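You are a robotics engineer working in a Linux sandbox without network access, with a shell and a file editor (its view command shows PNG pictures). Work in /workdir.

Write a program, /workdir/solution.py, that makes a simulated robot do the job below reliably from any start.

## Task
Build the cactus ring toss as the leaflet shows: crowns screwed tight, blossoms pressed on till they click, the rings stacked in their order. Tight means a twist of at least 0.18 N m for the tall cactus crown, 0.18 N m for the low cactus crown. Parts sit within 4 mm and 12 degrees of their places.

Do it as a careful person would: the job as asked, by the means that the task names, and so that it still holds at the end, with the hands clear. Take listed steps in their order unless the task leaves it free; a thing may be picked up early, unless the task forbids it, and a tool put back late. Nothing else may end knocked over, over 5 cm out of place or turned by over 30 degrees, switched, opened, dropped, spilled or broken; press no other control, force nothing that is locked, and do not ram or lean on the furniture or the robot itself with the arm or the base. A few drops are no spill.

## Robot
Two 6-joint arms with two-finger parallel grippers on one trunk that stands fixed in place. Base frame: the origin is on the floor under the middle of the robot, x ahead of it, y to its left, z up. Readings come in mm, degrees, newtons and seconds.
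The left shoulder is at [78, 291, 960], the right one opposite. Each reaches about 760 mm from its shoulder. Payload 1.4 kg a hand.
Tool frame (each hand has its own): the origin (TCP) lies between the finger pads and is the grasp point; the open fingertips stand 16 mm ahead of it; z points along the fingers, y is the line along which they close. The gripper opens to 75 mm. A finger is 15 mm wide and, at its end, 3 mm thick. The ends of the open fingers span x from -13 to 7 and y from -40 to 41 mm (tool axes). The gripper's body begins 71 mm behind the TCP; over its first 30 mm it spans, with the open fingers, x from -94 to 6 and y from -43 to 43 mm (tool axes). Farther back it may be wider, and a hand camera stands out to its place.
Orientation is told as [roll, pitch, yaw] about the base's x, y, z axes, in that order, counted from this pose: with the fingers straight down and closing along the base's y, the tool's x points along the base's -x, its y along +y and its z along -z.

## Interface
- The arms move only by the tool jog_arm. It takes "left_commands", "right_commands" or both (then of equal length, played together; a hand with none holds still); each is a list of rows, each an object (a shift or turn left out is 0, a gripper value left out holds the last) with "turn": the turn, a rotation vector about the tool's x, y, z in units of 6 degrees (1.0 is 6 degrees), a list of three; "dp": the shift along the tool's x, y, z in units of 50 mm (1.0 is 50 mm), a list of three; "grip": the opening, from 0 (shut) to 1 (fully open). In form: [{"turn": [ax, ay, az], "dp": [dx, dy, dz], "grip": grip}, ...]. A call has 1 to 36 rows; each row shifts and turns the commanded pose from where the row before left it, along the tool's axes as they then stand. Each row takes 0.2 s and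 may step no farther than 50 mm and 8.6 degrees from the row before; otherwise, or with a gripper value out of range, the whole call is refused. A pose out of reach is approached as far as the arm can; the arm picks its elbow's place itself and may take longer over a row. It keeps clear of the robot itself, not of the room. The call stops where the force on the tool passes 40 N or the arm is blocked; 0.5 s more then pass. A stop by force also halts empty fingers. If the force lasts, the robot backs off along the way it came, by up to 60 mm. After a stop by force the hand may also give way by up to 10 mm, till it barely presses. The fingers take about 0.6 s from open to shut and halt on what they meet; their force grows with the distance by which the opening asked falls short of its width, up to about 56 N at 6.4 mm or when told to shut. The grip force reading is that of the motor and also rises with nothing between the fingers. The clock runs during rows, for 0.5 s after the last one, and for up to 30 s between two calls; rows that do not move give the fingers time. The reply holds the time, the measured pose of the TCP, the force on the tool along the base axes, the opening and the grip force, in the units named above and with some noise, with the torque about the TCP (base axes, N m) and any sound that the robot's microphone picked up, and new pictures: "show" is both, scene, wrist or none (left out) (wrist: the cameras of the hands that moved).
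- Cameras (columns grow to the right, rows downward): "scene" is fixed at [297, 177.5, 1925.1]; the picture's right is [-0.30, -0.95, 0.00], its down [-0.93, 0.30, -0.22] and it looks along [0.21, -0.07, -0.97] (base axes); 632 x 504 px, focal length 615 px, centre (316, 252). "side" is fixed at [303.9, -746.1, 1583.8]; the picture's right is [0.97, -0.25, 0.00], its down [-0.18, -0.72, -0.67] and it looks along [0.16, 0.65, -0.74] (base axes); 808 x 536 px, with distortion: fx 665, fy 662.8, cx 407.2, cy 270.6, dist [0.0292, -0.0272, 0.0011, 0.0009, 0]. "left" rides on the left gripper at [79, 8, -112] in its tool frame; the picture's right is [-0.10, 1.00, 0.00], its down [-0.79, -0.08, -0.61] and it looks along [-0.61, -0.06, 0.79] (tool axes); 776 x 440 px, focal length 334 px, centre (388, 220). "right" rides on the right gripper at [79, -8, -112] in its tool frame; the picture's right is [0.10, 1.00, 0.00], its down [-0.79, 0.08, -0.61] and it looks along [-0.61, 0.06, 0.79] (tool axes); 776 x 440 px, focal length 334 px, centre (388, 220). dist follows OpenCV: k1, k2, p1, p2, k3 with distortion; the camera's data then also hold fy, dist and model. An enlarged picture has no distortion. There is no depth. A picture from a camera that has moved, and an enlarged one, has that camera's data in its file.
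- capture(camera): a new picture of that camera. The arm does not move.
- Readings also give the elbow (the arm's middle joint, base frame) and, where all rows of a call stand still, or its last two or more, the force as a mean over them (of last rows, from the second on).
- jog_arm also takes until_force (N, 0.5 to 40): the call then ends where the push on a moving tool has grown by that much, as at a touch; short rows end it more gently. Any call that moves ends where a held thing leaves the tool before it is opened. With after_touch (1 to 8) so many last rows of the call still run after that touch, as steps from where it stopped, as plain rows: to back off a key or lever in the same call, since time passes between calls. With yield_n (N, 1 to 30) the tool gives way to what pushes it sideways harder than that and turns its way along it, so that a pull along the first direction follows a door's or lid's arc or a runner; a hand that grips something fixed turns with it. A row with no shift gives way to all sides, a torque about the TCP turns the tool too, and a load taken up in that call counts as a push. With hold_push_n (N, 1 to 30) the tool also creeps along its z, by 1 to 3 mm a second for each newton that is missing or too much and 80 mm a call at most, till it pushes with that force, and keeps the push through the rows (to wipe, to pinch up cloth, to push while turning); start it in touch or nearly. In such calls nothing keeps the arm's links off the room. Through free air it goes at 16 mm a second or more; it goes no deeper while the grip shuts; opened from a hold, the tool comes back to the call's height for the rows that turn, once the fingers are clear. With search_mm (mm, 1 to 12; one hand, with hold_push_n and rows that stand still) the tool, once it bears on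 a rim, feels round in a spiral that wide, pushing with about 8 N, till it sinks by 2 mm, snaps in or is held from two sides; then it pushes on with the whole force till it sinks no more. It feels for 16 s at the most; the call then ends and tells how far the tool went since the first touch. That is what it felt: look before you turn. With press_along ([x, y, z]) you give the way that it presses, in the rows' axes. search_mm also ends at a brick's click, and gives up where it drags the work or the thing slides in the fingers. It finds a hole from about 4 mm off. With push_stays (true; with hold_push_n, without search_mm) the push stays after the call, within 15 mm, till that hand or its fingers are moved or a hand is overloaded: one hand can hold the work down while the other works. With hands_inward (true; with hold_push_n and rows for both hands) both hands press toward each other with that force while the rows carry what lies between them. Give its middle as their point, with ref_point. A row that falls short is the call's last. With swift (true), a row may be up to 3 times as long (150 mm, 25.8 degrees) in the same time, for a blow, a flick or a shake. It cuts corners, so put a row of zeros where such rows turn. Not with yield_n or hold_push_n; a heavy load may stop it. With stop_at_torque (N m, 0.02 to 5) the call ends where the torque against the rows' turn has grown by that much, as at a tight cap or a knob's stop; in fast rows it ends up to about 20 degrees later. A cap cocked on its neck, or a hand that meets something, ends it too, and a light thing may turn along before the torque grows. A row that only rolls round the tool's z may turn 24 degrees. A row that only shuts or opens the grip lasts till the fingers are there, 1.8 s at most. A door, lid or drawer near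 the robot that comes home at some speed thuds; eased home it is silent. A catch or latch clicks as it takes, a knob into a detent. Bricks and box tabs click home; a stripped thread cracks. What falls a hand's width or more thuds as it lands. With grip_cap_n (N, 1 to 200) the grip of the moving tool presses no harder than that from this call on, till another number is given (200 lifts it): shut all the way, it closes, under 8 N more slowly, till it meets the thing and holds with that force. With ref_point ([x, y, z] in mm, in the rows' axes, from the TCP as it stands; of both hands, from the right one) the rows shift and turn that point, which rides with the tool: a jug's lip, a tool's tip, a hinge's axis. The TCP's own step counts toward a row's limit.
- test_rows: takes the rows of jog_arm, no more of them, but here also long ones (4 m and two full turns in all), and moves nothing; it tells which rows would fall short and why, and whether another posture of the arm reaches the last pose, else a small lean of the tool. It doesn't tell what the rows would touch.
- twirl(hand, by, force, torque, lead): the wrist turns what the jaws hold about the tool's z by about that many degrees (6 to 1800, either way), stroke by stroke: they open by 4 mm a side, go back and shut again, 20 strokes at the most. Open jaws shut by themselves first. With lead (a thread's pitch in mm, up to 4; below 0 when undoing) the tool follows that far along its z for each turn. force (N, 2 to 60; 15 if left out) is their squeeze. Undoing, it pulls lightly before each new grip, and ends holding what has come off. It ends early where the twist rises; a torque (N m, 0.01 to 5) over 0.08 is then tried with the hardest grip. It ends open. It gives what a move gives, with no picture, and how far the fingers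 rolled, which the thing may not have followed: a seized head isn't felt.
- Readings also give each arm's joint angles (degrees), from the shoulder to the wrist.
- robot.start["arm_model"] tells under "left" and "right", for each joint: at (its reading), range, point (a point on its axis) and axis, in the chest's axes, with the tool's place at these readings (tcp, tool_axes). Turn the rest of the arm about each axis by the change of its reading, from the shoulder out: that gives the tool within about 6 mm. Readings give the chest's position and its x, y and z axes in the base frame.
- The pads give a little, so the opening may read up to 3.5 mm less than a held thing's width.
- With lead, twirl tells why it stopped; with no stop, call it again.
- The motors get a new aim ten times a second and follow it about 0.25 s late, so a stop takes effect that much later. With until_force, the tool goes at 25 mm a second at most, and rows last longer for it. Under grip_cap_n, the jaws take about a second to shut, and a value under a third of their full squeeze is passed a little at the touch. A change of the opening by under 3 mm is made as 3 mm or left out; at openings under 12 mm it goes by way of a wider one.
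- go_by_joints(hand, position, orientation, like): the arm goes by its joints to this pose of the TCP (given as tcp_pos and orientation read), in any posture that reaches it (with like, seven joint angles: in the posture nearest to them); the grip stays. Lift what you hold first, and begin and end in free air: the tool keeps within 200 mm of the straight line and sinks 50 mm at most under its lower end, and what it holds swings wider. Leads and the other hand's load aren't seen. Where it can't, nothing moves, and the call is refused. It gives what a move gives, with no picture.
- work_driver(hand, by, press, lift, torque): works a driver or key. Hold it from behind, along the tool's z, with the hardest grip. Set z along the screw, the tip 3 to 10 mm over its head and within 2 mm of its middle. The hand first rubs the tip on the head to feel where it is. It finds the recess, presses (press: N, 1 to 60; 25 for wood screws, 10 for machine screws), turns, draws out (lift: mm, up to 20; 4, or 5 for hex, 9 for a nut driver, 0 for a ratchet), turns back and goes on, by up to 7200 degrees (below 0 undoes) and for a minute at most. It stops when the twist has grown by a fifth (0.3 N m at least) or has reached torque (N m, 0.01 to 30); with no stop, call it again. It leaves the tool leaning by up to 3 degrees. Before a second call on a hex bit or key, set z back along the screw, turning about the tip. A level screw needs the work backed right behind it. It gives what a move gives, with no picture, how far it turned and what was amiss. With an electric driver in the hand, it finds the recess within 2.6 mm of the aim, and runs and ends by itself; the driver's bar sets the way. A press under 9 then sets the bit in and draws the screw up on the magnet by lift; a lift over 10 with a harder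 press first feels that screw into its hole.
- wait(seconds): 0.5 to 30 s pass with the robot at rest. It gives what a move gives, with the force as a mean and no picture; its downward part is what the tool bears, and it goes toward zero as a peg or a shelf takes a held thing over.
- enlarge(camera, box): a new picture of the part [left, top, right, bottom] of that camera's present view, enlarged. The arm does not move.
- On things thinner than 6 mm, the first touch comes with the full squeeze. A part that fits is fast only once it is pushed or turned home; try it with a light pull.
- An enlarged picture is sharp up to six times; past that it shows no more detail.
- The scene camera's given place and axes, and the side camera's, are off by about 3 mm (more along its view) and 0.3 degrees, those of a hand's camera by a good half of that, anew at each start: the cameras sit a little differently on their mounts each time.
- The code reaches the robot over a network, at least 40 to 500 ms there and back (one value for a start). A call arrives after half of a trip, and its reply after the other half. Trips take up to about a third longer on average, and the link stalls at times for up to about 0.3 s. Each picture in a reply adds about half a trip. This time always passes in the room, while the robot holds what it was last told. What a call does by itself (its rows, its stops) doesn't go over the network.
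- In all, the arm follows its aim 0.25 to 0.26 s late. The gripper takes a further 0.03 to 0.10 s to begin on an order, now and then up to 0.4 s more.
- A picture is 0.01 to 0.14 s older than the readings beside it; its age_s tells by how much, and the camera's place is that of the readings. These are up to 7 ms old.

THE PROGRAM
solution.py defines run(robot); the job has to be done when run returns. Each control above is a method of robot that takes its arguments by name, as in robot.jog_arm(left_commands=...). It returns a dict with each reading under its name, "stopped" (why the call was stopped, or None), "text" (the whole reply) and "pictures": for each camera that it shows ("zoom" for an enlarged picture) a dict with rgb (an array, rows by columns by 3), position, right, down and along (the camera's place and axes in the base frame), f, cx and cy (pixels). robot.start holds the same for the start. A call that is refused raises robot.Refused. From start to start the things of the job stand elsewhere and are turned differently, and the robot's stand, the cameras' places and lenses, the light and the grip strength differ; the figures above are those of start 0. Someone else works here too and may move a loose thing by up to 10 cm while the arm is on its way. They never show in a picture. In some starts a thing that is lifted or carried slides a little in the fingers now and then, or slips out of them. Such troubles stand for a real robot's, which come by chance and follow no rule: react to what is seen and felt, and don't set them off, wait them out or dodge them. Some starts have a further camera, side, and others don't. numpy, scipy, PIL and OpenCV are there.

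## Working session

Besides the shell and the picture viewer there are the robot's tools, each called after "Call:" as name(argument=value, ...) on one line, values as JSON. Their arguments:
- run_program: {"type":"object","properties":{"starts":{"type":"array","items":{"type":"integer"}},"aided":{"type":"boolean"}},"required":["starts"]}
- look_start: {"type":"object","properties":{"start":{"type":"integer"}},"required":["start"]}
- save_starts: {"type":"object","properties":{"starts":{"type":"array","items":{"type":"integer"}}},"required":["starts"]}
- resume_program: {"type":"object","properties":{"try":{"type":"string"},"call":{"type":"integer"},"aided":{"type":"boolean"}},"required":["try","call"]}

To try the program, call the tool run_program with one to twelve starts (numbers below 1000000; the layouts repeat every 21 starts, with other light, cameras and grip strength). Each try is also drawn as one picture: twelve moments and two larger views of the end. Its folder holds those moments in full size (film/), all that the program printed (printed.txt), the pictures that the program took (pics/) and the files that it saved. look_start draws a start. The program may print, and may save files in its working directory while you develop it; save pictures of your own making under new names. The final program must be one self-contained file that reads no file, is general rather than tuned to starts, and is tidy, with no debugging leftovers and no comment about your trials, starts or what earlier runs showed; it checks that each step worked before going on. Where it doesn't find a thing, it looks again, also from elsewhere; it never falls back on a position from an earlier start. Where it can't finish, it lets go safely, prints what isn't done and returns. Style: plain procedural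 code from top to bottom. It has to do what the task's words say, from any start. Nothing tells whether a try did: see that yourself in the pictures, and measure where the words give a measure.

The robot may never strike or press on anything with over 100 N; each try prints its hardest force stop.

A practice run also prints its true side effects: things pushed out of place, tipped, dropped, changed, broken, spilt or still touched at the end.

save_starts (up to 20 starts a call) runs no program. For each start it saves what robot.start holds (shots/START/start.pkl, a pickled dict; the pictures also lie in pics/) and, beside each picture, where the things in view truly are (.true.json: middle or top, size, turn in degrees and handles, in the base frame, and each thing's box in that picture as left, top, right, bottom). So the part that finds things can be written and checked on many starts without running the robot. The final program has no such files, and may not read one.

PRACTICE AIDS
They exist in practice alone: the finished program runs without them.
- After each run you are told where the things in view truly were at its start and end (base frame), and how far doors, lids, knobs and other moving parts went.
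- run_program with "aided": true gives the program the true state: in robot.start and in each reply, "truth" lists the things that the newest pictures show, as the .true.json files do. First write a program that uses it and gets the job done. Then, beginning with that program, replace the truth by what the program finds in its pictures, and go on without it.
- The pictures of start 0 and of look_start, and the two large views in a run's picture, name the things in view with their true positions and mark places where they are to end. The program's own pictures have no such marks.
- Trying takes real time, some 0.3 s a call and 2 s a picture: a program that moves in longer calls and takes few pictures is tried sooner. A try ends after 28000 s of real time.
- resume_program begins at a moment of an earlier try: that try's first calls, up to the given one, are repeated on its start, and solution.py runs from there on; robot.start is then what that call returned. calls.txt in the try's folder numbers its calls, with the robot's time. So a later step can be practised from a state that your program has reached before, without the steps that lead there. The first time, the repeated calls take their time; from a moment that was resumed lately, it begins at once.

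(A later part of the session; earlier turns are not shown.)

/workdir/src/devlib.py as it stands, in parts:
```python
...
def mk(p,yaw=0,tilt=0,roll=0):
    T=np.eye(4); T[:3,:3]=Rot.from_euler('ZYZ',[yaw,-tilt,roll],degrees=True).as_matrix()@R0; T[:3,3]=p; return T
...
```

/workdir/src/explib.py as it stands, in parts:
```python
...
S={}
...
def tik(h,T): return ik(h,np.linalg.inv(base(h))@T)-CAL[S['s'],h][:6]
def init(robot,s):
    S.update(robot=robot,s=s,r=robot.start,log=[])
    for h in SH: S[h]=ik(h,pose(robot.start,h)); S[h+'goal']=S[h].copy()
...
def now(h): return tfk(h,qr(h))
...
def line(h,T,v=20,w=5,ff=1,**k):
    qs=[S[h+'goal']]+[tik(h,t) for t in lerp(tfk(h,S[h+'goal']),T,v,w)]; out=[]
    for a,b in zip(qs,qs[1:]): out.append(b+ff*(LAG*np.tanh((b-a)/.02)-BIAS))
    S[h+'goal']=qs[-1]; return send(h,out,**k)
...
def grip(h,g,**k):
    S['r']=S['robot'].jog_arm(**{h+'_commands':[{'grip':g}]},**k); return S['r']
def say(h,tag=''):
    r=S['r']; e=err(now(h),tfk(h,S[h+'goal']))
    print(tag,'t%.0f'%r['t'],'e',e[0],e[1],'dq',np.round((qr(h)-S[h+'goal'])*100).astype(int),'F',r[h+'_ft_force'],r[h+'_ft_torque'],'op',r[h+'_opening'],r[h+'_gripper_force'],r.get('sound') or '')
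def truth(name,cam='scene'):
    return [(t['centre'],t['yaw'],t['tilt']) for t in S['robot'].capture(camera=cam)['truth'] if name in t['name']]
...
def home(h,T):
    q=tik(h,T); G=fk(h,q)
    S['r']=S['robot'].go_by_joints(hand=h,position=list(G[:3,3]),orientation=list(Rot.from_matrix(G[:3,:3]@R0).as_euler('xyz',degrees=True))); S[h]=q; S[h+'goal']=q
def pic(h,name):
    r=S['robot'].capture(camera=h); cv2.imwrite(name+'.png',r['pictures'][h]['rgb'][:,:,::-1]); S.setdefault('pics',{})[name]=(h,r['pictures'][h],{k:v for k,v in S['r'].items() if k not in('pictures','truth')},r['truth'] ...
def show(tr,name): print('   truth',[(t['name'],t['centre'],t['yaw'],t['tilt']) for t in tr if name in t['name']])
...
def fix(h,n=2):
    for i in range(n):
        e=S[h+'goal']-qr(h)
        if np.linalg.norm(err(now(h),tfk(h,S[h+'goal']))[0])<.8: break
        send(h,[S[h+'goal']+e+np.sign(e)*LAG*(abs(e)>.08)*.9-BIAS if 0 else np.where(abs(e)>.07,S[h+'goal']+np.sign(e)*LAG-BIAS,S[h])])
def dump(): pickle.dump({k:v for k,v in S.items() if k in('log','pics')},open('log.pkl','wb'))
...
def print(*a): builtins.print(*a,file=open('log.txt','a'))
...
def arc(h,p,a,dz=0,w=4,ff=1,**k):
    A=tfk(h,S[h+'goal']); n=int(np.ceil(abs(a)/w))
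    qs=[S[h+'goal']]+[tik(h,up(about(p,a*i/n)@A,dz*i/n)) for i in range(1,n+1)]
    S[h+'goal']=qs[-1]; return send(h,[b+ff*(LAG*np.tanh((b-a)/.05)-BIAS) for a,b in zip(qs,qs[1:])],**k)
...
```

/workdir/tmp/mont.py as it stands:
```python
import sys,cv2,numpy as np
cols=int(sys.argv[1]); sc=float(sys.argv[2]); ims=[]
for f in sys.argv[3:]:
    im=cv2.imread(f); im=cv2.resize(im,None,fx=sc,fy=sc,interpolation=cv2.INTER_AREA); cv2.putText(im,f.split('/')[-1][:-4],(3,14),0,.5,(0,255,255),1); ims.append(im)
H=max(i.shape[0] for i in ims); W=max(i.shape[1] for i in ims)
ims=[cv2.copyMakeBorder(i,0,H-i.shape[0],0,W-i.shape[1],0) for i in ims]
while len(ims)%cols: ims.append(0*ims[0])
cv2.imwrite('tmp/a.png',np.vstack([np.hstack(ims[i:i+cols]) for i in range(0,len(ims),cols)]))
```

```bash
cd /workdir && d=$(ls -d runs/* | tail -1); echo $d; grep -v '^ grip\|^    \[\]' $d/log.txt | cut -c1-200
```

```text
runs/014_start1
home t50 e [0.1 0.4 0.3] [-0. -0. -0.] dq [ 6 -5  1  3  5  4] F [-0.4, -0.3, -0.1] [-0.02, -0.03, 0.02] op 32.2 17.7 
z-3 t51 e [-0.4  0.5  0.9] [0.  0.  0.2] dq [ -1 -17  -1  25 -19  -9] F [-1.3, 0.6, 3.9] [0.0, 0.12, -0.02] op 32.1 17.0 
861.4019384371692 []
z-6 t52 e [-0.2  0.8  3.8] [-0.  -0.2  0.2] dq [  2 -55  -1  39 -20  -4] F [-2.3, -0.1, 4.8] [0.02, 0.19, -0.03] op 32.1 17.8 
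861.3283002034624 []
z-9 t53 e [0.8 0.9 6.8] [ 0.  -0.5  0.3] dq [  3 -76 -23  52 -37   3] F [-3.0, 1.9, 4.9] [0.02, 0.1, -0.12] op 32.1 17.1 
861.3429901724979 []
z-12 t54 e [ 2.   0.9 10.4] [ 0.1 -1.1  0.5] dq [ -4 -99 -28  22 -78  19] F [-2.8, 1.3, 4.9] [0.04, 0.18, -0.11] op 32.1 17.4 
861.8615599595048 []
   truth [('tall cactus crown', [558.0, 135.0, 895.0], -151.0, 1)]
first t58 e [1.5 2.2 2.5] [-0.1 -0.2  0.7] dq [ 18 -22 -12  10 -41 -28] F [-4.9, 1.9, 2.0] [-0.04, -0.02, 0.12] op 32.1 17.3 
second t60 e [-0.8  1.5  1.4] [0.1 0.  0.3] dq [  9 -44  28  18 -23  -9] F [-6.7, 1.1, 1.4] [-0.01, -0.11, 0.09] op 32.1 17.3 
[]
   truth [('tall cactus crown', [556.0, 135.0, 894.0], 154.0, 0)]
 turn t69 e [-0.3  1.4 -0.3] [ 0.3 -0.1  0.7] dq [ -5 -28  53 -43 -74 -21] F [-4.7, -0.7, 0.2] [-0.02, -0.08, 0.11] op 33.0 9.4 
   truth [('tall cactus crown', [556.0, 135.0, 894.0], 95.0, 0)]
 turn t79 e [-0.   1.2  0.1] [-0.   0.1  0.7] dq [  1 -22  40 -43 -58 -55] F [-4.3, 1.1, 0.3] [-0.02, -0.12, 0.09] op 33.0 12.6 
   truth [('tall cactus crown', [556.0, 135.0, 893.0], 36.0, 0)]
 turn t89 e [0.5 0.9 0.8] [ 0.  -0.2  0.3] dq [  6 -15  15 -22 -22 -13] F [-4.5, 0.2, 0.3] [-0.05, -0.09, 0.07] op 32.2 12.2 
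   truth [('tall cactus crown', [556.0, 135.0, 893.0], -24.0, 0)]
 turn t99 e [-0.   1.5  0.2] [ 0.1 -0.3  0.6] dq [  0 -30  61 -70 -65 -24] F [-1.7, -0.5, -0.2] [-0.08, -0.08, 0.08] op 32.8 14.0 
   truth [('tall cactus crown', [556.0, 135.0, 893.0], -83.0, 0)]
 turn t109 e [-0.1  1.8 -1.5] [0.3 0.1 0.8] dq [ -3 -11  40 -28 -85 -24] F [-2.8, -0.9, 2.6] [0.04, 0.08, 0.16] op 33.3 8.3 
   truth [('tall cactus crown', [556.0, 135.0, 893.0], -142.0, 0)]
 turn t119 e [0.3 1.1 0.3] [ 0.1 -0.   0.9] dq [ -7 -26  42 -51 -84 -59] F [-3.7, -0.1, 0.5] [-0.12, 0.06, 0.12] op 32.3 13.3 
   truth [('tall cactus crown', [556.0, 135.0, 893.0], 159.0, 0)]
 turn t129 e [-0.3  1.3 -0.9] [ 0.3 -0.2  0.5] dq [ -4 -19  54 -51 -66 -10] F [-5.1, 0.2, 0.9] [-0.03, -0.09, 0.13] op 32.8 7.4 
   truth [('tall cactus crown', [556.0, 135.0, 892.0], 100.0, 0)]
 turn t139 e [-0.9  2.3 -1.1] [0.3 0.2 0.6] dq [  8 -25  50 -12 -56 -13] F [-4.5, -0.6, 0.5] [0.01, -0.09, 0.12] op 33.5 7.9 
   truth [('tall cactus crown', [556.0, 135.0, 892.0], 41.0, 0)]
 turn t149 e [-0.9  2.  -2.1] [0.1 0.2 0.7] dq [  6 -13  67 -55 -60 -41] F [-4.6, 1.7, -0.1] [-0.09, -0.12, 0.07] op 32.6 13.8 
   truth [('tall cactus crown', [556.0, 135.0, 892.0], -18.0, 0)]
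 turn t159 e [-0.8  2.7 -2.1] [ 0.2 -0.2  0.8] dq [   7  -25  107 -115  -78  -27] F [-4.7, 0.2, 0.3] [0.02, -0.06, 0.12] op 32.3 12.9 
   truth [('tall cactus crown', [556.0, 135.0, 892.0], -77.0, 0)]
 turn t169 e [-0.7  2.1 -2.4] [ 0.3 -0.2  0.9] dq [  -5  -19   99 -109 -100  -35] F [-3.2, -0.6, 0.5] [-0.14, -0.09, 0.11] op 33.0 13.6 
   truth [('tall cactus crown', [556.0, 135.0, 892.0], -135.0, 0)]
 turn t179 e [-1.3  2.6 -2.2] [0.4 0.1 1. ] dq [  -1  -32   95  -68 -101  -32] F [-4.8, 0.4, -0.1] [-0.06, 0.03, 0.16] op 33.0 9.2 
   truth [('tall cactus crown', [556.0, 135.0, 891.0], 166.0, 0)]
 turn t189 e [-1.   2.9 -2.5] [ 0.3 -0.   1.2] dq [   0  -29  111 -103 -115  -45] F [-4.0, -0.6, 0.2] [0.01, 0.01, 0.12] op 32.3 13.7 
   truth [('tall cactus crown', [556.0, 135.0, 891.0], 107.0, 0)]
 turn t199 e [-1.3  2.9 -2. ] [0.4 0.1 0.9] dq [  5 -33  90 -56 -87 -21] F [-5.3, 0.4, 0.1] [-0.01, -0.07, 0.16] op 33.0 9.0 
   truth [('tall cactus crown', [556.0, 135.0, 891.0], 50.0, 0)]
 turn t210 e [-1.4  3.  -2.2] [0.2 0.1 0.9] dq [ 10 -31 102 -78 -78 -33] F [-6.8, 1.1, 0.2] [-0.01, -0.11, 0.11] op 33.0 10.6 
   truth [('tall cactus crown', [556.0, 135.0, 891.0], -9.0, 0)]
 turn t220 e [-1.5  3.3 -2.7] [ 0.3 -0.1  1.3] dq [   3  -40  143 -138 -117  -54] F [-3.7, -0.7, 0.3] [-0.08, -0.11, 0.12] op 32.3 13.5 
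   truth [('tall cactus crown', [556.0, 135.0, 891.0], -68.0, 0)]
 turn t230 e [-1.6  3.4 -3.3] [ 0.5 -0.   1.2] dq [  -1  -35  134 -115 -129  -37] F [-3.5, -0.4, 2.1] [0.04, 0.1, 0.17] op 32.9 7.5 
   truth [('tall cactus crown', [556.0, 135.0, 890.0], -125.0, 0)]
 turn t240 e [-1.4  2.8 -3.1] [0.1 0.3 2. ] dq [ -16  -41  152 -159 -184 -143] F [-5.7, 0.3, 0.4] [-0.07, -0.12, 0.23] op 33.0 13.9 
   truth [('tall cactus crown', [556.0, 135.0, 890.0], -146.0, 0)]
 turn t250 e [-1.2  3.1 -2.1] [0.2 0.  1.5] dq [  -1  -43  134 -132 -134  -84] F [-4.8, 0.2, 0.2] [-0.03, -0.05, 0.19] op 33.0 10.0 
   truth [('tall cactus crown', [556.0, 135.0, 890.0], -151.0, 0)]
 turn t260 e [-1.   3.  -2.3] [ 0.2 -0.2  1.6] dq [  -8  -45  152 -169 -156  -92] F [-3.3, -0.4, 0.2] [-0.03, -0.07, 0.23] op 33.0 10.5 
   truth [('tall cactus crown', [556.0, 135.0, 890.0], -151.0, 0)]
 turn t270 e [-1.4  3.6 -2.2] [0.1 0.1 1.4] dq [   9  -43  135 -126 -115  -80] F [-5.7, 0.9, 0.3] [0.01, -0.07, 0.25] op 33.0 10.0 
   truth [('tall cactus crown', [556.0, 135.0, 890.0], -151.0, 0)]
 turn t280 e [-1.5  2.9 -2. ] [-0.1 -0.3  1.5] dq [   1  -49  178 -214 -121  -99] F [-4.0, 0.2, 0.8] [-0.02, -0.06, 0.18] op 33.0 9.5 
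   truth [('tall cactus crown', [556.0, 135.0, 890.0], -151.0, 0)]
[([556.0, 30.0, 795.0], -90.0, 0)]
```

```bash
cd /workdir
tail -3 runs/014_start1/calls.txt; cat > exp/e9.py <<'EOF'
def run(robot):
    init(robot,1); h='left'
    try: one(robot)
    finally: dump()
def extra(): return [l for l in S['r']['text'].split('\n') if not l.startswith(('left','right','chest','t:'))]
def one(robot):
    h='left'; A=now(h); home(h,A); say(h,'home'); p=np.r_[A[:2,3],0]; grip(h,.62)
    B=mk(A[:3,3],-25,62); line(h,B); fix(h)
    for cap in (12,16,20,26,33,42,56):
        arc(h,p,40,w=7); fix(h,1); grip(h,0,grip_cap_n=cap); say(h,' grip %d'%cap)
        for j in range(3):
            arc(h,p,(-6,-10,-24)[j],w=3); say(h,' turn'); 
            if extra(): print('   ',extra())
        grip(h,.62); tr=pic(h,'s%d'%cap); show(tr,'tall'); show(tr,'board')
    show(pic(h,'end'),'tall'); print(truth('board'))
EOF
cat src/devlib.py src/explib.py exp/e9.py > solution.py
```

```text
180 279.8 s jog_arm
181 280.0 s capture
182 280.3 s capture
```

Call:
resume_program(try="014_start1", call=180, aided=true)

```text
start 1: the program ran to its end; ended at 362 s after 61 calls; force stops 0; side effects: none; picture: runs/015_start1/film.png
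truly, at the start (base frame, mm): game board middle [555.0, 30.0, 795.0], turned -90.0 degrees; long trunk piece middle [438.0, 193.0, 740.0], turned 58.0 degrees; cactus arm middle [702.0, 291.0, 734.0], turned -30.0 degrees; short trunk piece middle [330.0, -116.0, 731.0], turned 122.0 degrees; cactus arm middle [628.0, 395.0, 750.0], turned -67.0 degrees; long trunk piece middle [382.0, -17.0, 740.0], turned -86.0 degrees; cactus arm middle [540.0, 294.0, 746.0], turned -82.0 degrees; barrel cactus middle [294.0, 133.0, 752.0], turned -156.0 degrees; toss ring middle [425.0, -145.0, 725.0], turned -36.0 degrees; toss ring middle [443.0, -285.0, 725.0], turned 12.0 degrees; toss ring middle [592.0, -229.0, 725.0], turned 6.0 degrees; toss ring middle [696.0, -366.0, 725.0], turned 1.0 degrees; tall cactus crown middle [322.0, 249.0, 737.0], turned -63.0 degrees; cactus blossom middle [331.0, 15.0, 727.0], turned 121.0 degrees; low cactus crown middle [397.0, 56.0, 737.0], turned -15.0 degrees; cactus blossom middle [297.0, -33.0, 727.0], turned -16.0 degrees
truly, at the end (base frame, mm): game board middle [474.0, 72.0, 795.0], turned -142.0 degrees; long trunk piece middle [438.0, 193.0, 740.0], turned 58.0 degrees; cactus arm middle [702.0, 291.0, 734.0], turned -30.0 degrees; short trunk piece middle [330.0, -116.0, 731.0], turned 122.0 degrees; cactus arm middle [628.0, 395.0, 750.0], turned -67.0 degrees; long trunk piece middle [319.0, 53.0, 740.0], turned -57.0 degrees; cactus arm middle [540.0, 294.0, 746.0], turned -82.0 degrees; barrel cactus middle [294.0, 133.0, 752.0], turned -156.0 degrees; toss ring middle [420.0, -148.0, 725.0], turned -30.0 degrees; toss ring middle [443.0, -285.0, 725.0], turned 12.0 degrees; toss ring middle [592.0, -229.0,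 725.0], turned 6.0 degrees; toss ring middle [696.0, -366.0, 725.0], turned 1.0 degrees; tall cactus crown middle [558.0, 137.0, 890.0], turned 157.0 degrees; cactus blossom middle [303.0, 26.0, 727.0], turned 170.0 degrees; low cactus crown middle [347.0, 73.0, 737.0], turned 173.0 degrees; cactus blossom middle [297.0, -33.0, 727.0], turned -16.0 degrees
```

```bash
cd /workdir && d=$(ls -d runs/* | tail -1); echo $d; cat $d/log.txt | cut -c1-200
```

```text
runs/015_start1
home t281 e [-0.6 -1.5  0.6] [ 0.1  0.1 -0. ] dq [-23 -13  -3  20 -23  -9] F [1.9, 0.0, -0.5] [0.0, 0.03, 0.0] op 33.0 9.8 
 grip 12 t290 e [ 0.3 -1.6 -0.1] [-0.2  0.2 -0.1] dq [ -8  12 -35  40  18 -25] F [-1.6, 1.5, 0.1] [0.02, 0.01, -0.01] op 32.8 8.3 
 turn t291 e [1.6 0.6 0.9] [-0.1 -0.3  0.4] dq [  7  15 -21 -21 -29 -20] F [3.9, -2.7, -2.7] [-0.02, -0.02, 0.18] op 32.3 14.3 
 turn t293 e [ 2.2 -0.3  0.8] [-0.6 -0.2  1. ] dq [  -6   33  -60   21  -66 -103] F [3.2, -3.0, -1.5] [0.01, 0.06, 0.32] op 32.3 14.3 
 turn t295 e [ 1.3 -0.2  0.3] [-0.2 -0.4  0.3] dq [ -4  19   6 -71 -25 -20] F [-3.7, 0.6, -0.3] [-0.09, -0.06, 0.19] op 33.0 11.1 
   truth [('tall cactus crown', [556.0, 135.0, 890.0], -151.0, 0)]
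   truth [('game board', [556.0, 30.0, 795.0], -90.0, 0)]
 grip 16 t300 e [ 0.7 -1.7  0.1] [-0.1 -0.  -0.2] dq [-10  16 -27   3  14   5] F [-0.7, 1.6, 0.1] [0.05, -0.07, -0.12] op 32.6 13.4 
 turn t302 e [1.8 0.5 1.3] [-0.3 -0.4  0.6] dq [  4  16 -37   2 -45 -47] F [8.0, -4.2, -2.8] [0.16, 0.04, 0.21] op 32.2 14.8 
 turn t303 e [ 2.5 -0.   0.9] [-0.6 -0.4  1.2] dq [ -10   38  -54   -6  -93 -102] F [3.2, -3.3, 0.8] [-0.03, 0.09, 0.34] op 32.3 15.3 
 turn t305 e [ 2.2 -1.   1. ] [-0.4 -0.5  1. ] dq [ -30   24   -4  -90 -104  -84] F [0.7, -1.1, -0.2] [0.04, -0.05, 0.21] op 32.8 17.8 
   truth [('tall cactus crown', [555.0, 136.0, 890.0], -151.0, 0)]
   truth [('game board', [555.0, 31.0, 795.0], -90.0, 0)]
 grip 20 t310 e [ 0.8 -1.9  0.8] [ 0.  -0.1 -0.2] dq [-14  12 -31   2   5  13] F [-0.7, 1.9, 1.1] [0.0, 0.04, -0.12] op 32.5 17.0 
 turn t312 e [2.5 0.4 1.5] [-0.2 -0.7  0.7] dq [ -1  26 -33 -42 -68 -37] F [3.9, -4.0, -1.8] [0.15, 0.07, 0.15] op 32.1 19.0 
 turn t314 e [2.3 0.1 2. ] [-0.7 -0.5  1.4] dq [ -12   21  -48   -2 -111 -127] F [5.0, -3.4, -0.8] [0.0, 0.04, 0.43] op 32.2 19.3 
 turn t316 e [ 2.9 -2.2  1.9] [-0.5 -0.5  0.4] dq [-21  32 -43 -57 -40 -66] F [-3.0, -0.8, 0.3] [-0.02, -0.04, 0.29] op 32.5 17.7 
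   truth [('tall cactus crown', [556.0, 136.0, 890.0], -152.0, 0)]
   truth [('game board', [554.0, 31.0, 795.0], -91.0, 0)]
 grip 26 t322 e [1.8 0.3 1.6] [-0.2 -0.3 -0.1] dq [ 18  -2 -14 -27  23  17] F [0.6, 0.2, 0.2] [0.03, -0.05, -0.05] op 32.3 23.4 
 turn t323 e [2.9 0.3 1.9] [-0.2 -0.5  0.9] dq [ -4  34 -69   7 -84 -55] F [5.0, -3.0, 0.5] [0.11, 0.04, 0.25] op 31.9 24.4 
 turn t325 e [2.3 0.1 2.1] [-0.9 -0.4  2.2] dq [ -28   27  -78   50 -180 -192] F [3.1, -3.3, 0.1] [-0.06, 0.06, 0.49] op 32.1 24.7 
 turn t327 e [ 3.2 -1.2  2. ] [-0.5 -0.6  1.5] dq [ -42   26  -28  -79 -157 -123] F [-1.1, -0.2, -0.3] [-0.08, -0.14, 0.37] op 32.5 26.7 
   truth [('tall cactus crown', [555.0, 136.0, 890.0], -155.0, 0)]
   truth [('game board', [547.0, 32.0, 795.0], -94.0, 0)]
 grip 33 t333 e [ 0.6 -1.4  0.5] [ 0.2 -0.  -0.2] dq [-15  15 -30   7  -8  26] F [-2.9, 3.3, 0.3] [-0.07, -0.1, -0.1] op 32.5 29.9 
 turn t334 e [2.1 0.7 0.9] [ 0.1 -0.5  1.3] dq [ -17   45  -67   18 -135  -66] F [3.8, -4.3, -1.4] [0.14, 0.08, 0.39] op 32.3 28.6 
 turn t335 e [2.1 0.5 1.3] [-0.6 -0.2  1.7] dq [ -17   28  -76   59 -138 -143] F [3.3, -3.1, 0.1] [0.03, 0.0, 0.48] op 31.9 26.8 
 turn t338 e [3.  0.9 0.5] [-0.4 -0.1  2.2] dq [ -35   28  -36  -25 -212 -155] F [-2.7, -0.7, 0.1] [0.04, -0.02, 0.49] op 32.8 31.4 
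   truth [('tall cactus crown', [557.0, 137.0, 890.0], -161.0, 0)]
   truth [('game board', [538.0, 34.0, 795.0], -100.0, 0)]
 grip 42 t343 e [-0.9 -0.8 -0.4] [ 0.2  0.4 -0. ] dq [-15   5 -30  75  -9 -12] F [0.6, 1.2, -0.3] [0.01, -0.09, -0.08] op 32.8 40.7 
 turn t344 e [ 1.   1.1 -0.4] [-0.  -0.2  1.8] dq [ -26   52  -80   81 -173 -125] F [2.6, -2.3, 0.2] [0.02, 0.06, 0.42] op 32.6 39.7 
 turn t346 e [ 0.6  1.4 -0.6] [-0.  -0.3  1.9] dq [ -34   34  -28   11 -194 -112] F [-1.0, -1.8, -0.1] [0.08, -0.09, 0.45] op 32.1 35.8 
 turn t348 e [ 2.2  0.3 -1.2] [-0.8  0.6  2.6] dq [ -42   43  -56   28 -222 -224] F [-5.0, 0.0, 0.3] [-0.11, -0.14, 0.65] op 32.3 37.4 
   truth [('tall cactus crown', [556.0, 136.0, 890.0], -169.0, 0)]
   truth [('game board', [524.0, 36.0, 795.0], -108.0, 0)]
 grip 56 t354 e [-0.5  0.4 -0.6] [-0.1  0.4  0.1] dq [  6   3 -28  78   9 -32] F [3.1, -1.0, -0.4] [0.05, 0.06, -0.02] op 32.6 50.7 
 turn t356 e [ 1.3  0.7 -0.4] [-0.2 -0.6  2. ] dq [ -36   60  -57   12 -206 -148] F [3.0, -3.7, -2.3] [0.04, -0.29, 0.49] op 32.6 50.8 
 turn t357 e [ 0.9  0.7 -0.6] [-0.3 -0.   2.1] dq [ -40   45  -65   63 -205 -158] F [-1.4, -1.7, 0.8] [0.15, 0.07, 0.51] op 32.6 50.9 
 turn t359 e [ 1.8  1.3 -0.9] [-0.1  0.4  2.3] dq [ -40   25  -40   31 -228 -152] F [-3.7, -2.0, 0.2] [0.17, -0.01, 0.64] op 32.6 50.5 
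   truth [('tall cactus crown', [558.0, 137.0, 890.0], 157.0, 0)]
   truth [('game board', [474.0, 72.0, 795.0], -142.0, 0)]
   truth [('tall cactus crown', [558.0, 137.0, 890.0], 157.0, 0)]
[([474.0, 72.0, 795.0], -142.0, 0)]
```

```bash
cd /workdir
cat > exp/e10.py <<'EOF'
def run(robot):
    init(robot,10)
    try: one(robot)
    finally: dump()
def one(robot):
    home('left',mk([420,200,950],0,0)); R=mk([390,-60,1050],90,53); print(tik('right',R)); home('right',R)
    pic('right','p0'); print(now('left'),now('right'))
    line('left',mk([420,200,950],-90,0)); pic('right','p1'); pic('left','f75')
    for g in (.5,0): grip('left',g); pic('left','f%d'%(g*75)); grip('right',g); pic('right','r%d'%(g*75))
    grip('right',1); line('left',mk([420,200,950],90,0)); pic('right','p2')
    home('left',mk([200,560,1020],50,0))
    for i,y in enumerate((-300,-150)):
        home('right',mk([420,y,1000],0,60)); pic('right','c%d'%i)
    home('right',mk([420,-150,1130],0,60)); pic('right','c2')
    home('right',mk([420,-300,900],0,50))
    r=robot.jog_arm(right_commands=[{'dp':[-.64*.8,0,.77*.8]}]*9+[{'dp':[0,.5,0]}]); print(r['stopped'],r['text'])
    r=robot.jog_arm(right_commands=[{'dp':[.64*.8,0,-.77*.8]}]*2); print(r['stopped'],r['text'])
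EOF
cat src/devlib.py src/explib.py exp/e10.py > solution.py
```

```text
(no output)
```

Call:
run_program(starts=[10], aided=true)

```text
start 10: the program ran to its end; ended at 37 s after 27 calls; force stops 0; side effects: none; picture: runs/016_start10/film.png
truly, at the start (base frame, mm): game board middle [533.0, 18.0, 795.0], turned -90.0 degrees; long trunk piece middle [374.0, -28.0, 740.0], turned 89.0 degrees; cactus arm middle [622.0, 298.0, 734.0], turned 77.0 degrees; short trunk piece middle [296.0, 268.0, 731.0], turned 91.0 degrees; cactus arm middle [475.0, 273.0, 763.0], turned -90.0 degrees; long trunk piece middle [245.0, -268.0, 740.0], turned 5.0 degrees; cactus arm middle [424.0, 467.0, 734.0], turned -19.0 degrees; barrel cactus middle [553.0, 390.0, 752.0], turned 159.0 degrees; toss ring middle [493.0, -228.0, 725.0], turned -171.0 degrees; toss ring middle [367.0, -256.0, 725.0], turned -29.0 degrees; toss ring middle [555.0, -415.0, 725.0], turned -94.0 degrees; toss ring middle [375.0, -355.0, 725.0], turned -56.0 degrees; tall cactus crown middle [360.0, -171.0, 737.0], turned 84.0 degrees; cactus blossom middle [393.0, 160.0, 727.0], turned -103.0 degrees; low cactus crown middle [260.0, -19.0, 737.0], turned -104.0 degrees; cactus blossom middle [430.0, 48.0, 727.0], turned -98.0 degrees
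truly, at the end (base frame, mm): game board middle [533.0, 18.0, 795.0], turned -90.0 degrees; long trunk piece middle [374.0, -28.0, 740.0], turned 89.0 degrees; cactus arm middle [622.0, 298.0, 734.0], turned 77.0 degrees; short trunk piece middle [296.0, 268.0, 731.0], turned 91.0 degrees; cactus arm middle [475.0, 273.0, 763.0], turned -90.0 degrees; long trunk piece middle [245.0, -268.0, 740.0], turned 5.0 degrees; cactus arm middle [424.0, 467.0, 734.0], turned -19.0 degrees; barrel cactus middle [553.0, 390.0, 752.0], turned 159.0 degrees; toss ring middle [493.0, -228.0, 725.0], turned -171.0 degrees; toss ring middle [367.0, -256.0, 725.0], turned -29.0 degrees; toss ring middle [555.0, -415.0, 725.0], turned -94.0 degrees; toss ring middle [375.0, -355.0, 725.0], turned -56.0 degrees; tall cactus crown middle [360.0, -171.0, 737.0], turned 84.0 degrees; cactus blossom middle [393.0, 160.0, 727.0], turned -103.0 degrees; low cactus crown middle [260.0, -19.0, 737.0], turned -104.0 degrees; cactus blossom middle [430.0, 48.0, 727.0], turned -98.0 degrees
```

```bash
cd /workdir && d=$(ls -d runs/* | tail -1); grep -v '^left\|^chest' $d/log.txt | cut -c1-400;  python tmp/mont.py 2 1 $d/p0.png $d/p1.png $d/p2.png $d/c0.png
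```

```text
[ 21.8  11.1  85.4  56.2 -48.6 -56.9]
[[ -1.   -0.    0.  418.4]
 [ -0.    1.   -0.  198.4]
 [ -0.   -0.   -1.  952.2]
 [  0.    0.    0.    1. ]] [[  -0.    -1.    -0.   388.5]
 [  -0.6    0.     0.8  -59.7]
 [  -0.8    0.    -0.6 1040.9]
 [   0.     0.     0.     1. ]]
stopped in row 8 (right hand): the arm was blocked (forearm on something outside); the commanded pose is now the measured one t: 35.4
right_tcp_pos: [654.3, -297.1, 906.7]
right_orientation: [-0.1, -50.7, 0.5]
right_ft_force: [0.4, -1.1, 0.5]
right_ft_torque: [0.04, 0.15, 0.04]
right_opening: 74.8
right_gripper_force: 0.1
right_joint angles: [0.3, 40.9, 0.0, 78.1, 10.3, 89.9, -0.1]
right_elbow: [253.1, -299.2, 1159.2]
right hand out of reach, approached as far as the arm can: row 8 (row 8: the arm is stretched; short by 7.0 mm and 0.0 degrees)
right joints allow a turn about the tool's z of: [120.0, -120.0]
the right forearm leant on something, up to 123 N
hardest press of base, trunk or arm so far: 47 N
stops so far: 1
stopped in row 8 (right hand): the arm was blocked (forearm on something outside); the commanded pose is now the measured one
None t: 36.5
right_tcp_pos: [582.5, -296.0, 900.9]
right_orientation: [-0.1, -51.2, 0.6]
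right_ft_force: [7.2, -1.0, -1.0]
right_ft_torque: [0.0, 0.11, 0.1]
right_opening: 74.8
right_gripper_force: 0.0
right_joint angles: [0.4, 26.1, 0.0, 103.8, -1.1, 90.0, -0.1]
right_elbow: [196.0, -299.1, 1197.0]
right joints allow a turn about the tool's z of: [120.0, -120.0]
the right forearm leant on something, up to 11 N
hardest press of base, trunk or arm so far: 47 N
stops so far: 1
```

View /workdir/tmp/a.png

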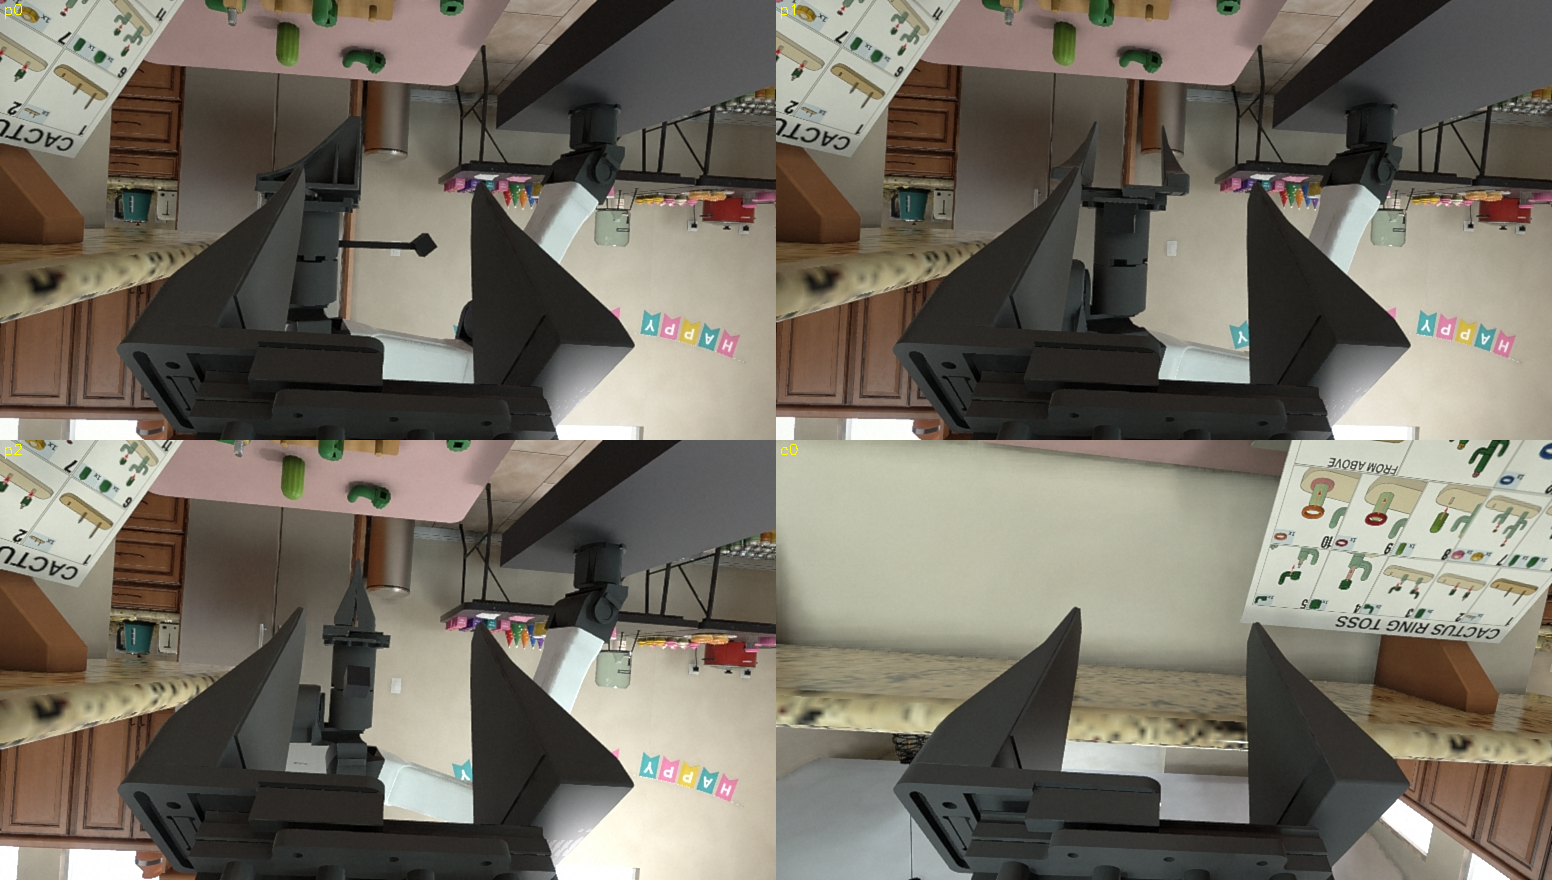

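```bash
cd /workdir
d=runs/016_start10; python tmp/mont.py 2 1 $d/c1.png $d/c2.png $d/film/*_03[45]*.png shots/10/pics/000_side.png 2>/dev/null || ls $d/film; python - <<'EOF'
import pickle,numpy as np
np.set_printoptions(precision=2,suppress=True)
for s in range(20):
    P=pickle.load(open(f'/workdir/shots/{s}/start.pkl','rb'))['pictures']
    print(s,np.array(P['scene']['position']),np.array(P['scene']['along']),round(P['scene']['f']),np.array(P['side']['position']) if 'side' in P else None)
EOF
```

```text
00_0s.png
01_7s.png
02_7s.png
03_13s.png
04_13s.png
05_24s.png
06_24s.png
07_30s.png
08_30s.png
09_35s.png
10_35s.png
11_37s.png
0 [ 297.   177.5 1925.1] [ 0.21 -0.07 -0.97] 615 [ 303.9 -746.1 1583.8]
1 [ 184.3 -176.8 1828.3] [ 0.21  0.2  -0.95] 570 [ 172.7 -769.9 1413.3]
2 [ 635.9 -167.3 1822.7] [-0.11  0.1  -0.99] 536 [ 363.7 -768.  1518.3]
3 [ 727.3  -20.3 1857.8] [-0.22 -0.02 -0.98] 692 [  89.   696.5 1495.8]
4 [ 297.8 -227.  1860.1] [ 0.17  0.26 -0.95] 655 [ 736.2 -842.2 1430.1]
5 [ 270.1 -190.9 1811.4] [ 0.24  0.08 -0.97] 636 [ -28.2 -954.9 1689. ]
6 [ 590.7 -121.1 1872. ] [-0.11  0.16 -0.98] 563 [ 101.9 -600.  2001.4]
7 [ 180.7 -246.  1806.9] [ 0.2   0.27 -0.94] 590 [  80.5 1094.5 1605.5]
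8 [ 525.7  -56.1 1864.2] [ 0.06 -0.03 -1.  ] 468 [ 199.3 -786.8 1533.7]
9 [  31.5  -70.4 1836.3] [ 0.38  0.04 -0.92] 658 [   48.2 -1022.1  1737.3]
10 [ 671.     9.6 1838.6] [-0.29  0.03 -0.96] 587 [ 146.4  754.6 1543.2]
11 [ 155.9  -62.6 1895.1] [ 0.14  0.18 -0.97] 580 [ 128.5 -755.  1486.9]
12 [ 468.1  -15.8 1911.1] [-0.05  0.07 -1.  ] 542 [ 260.5 -694.5 1597.9]
13 [  32.5 -287.6 2183.4] [ 0.3   0.21 -0.93] 692 [ 629.2 -841.1 1469.3]
14 [  73.8 -298.5 1752.2] [ 0.3   0.16 -0.94] 607 [  129.9 -1423.5  1923.7]
15 [ 131.5 -435.5 2049.9] [ 0.2   0.29 -0.94] 692 [ 405.7 -679.2 1527.6]
16 [ 244.2 -170.9 1838.4] [ 0.1   0.26 -0.96] 541 [  72.7  963.4 1226.3]
17 [ 121.8  236.5 1842.1] [ 0.26 -0.34 -0.91] 592 [ 199.1 -908.8 1415.1]
18 [ 695.7  -46.7 2167.7] [-0.22  0.06 -0.97] 692 [-125.6 -969.8 1573.4]
19 [ 619.7 -122.5 1843.1] [-0.16  0.02 -0.99] 548 [  63.6 -999.3 1679.9]
```

```bash
cd /workdir; d=runs/016_start10; python tmp/mont.py 2 1 $d/c1.png $d/c2.png $d/film/09_35s.png shots/10/pics/000_side.png
```

```text
(no output)
```

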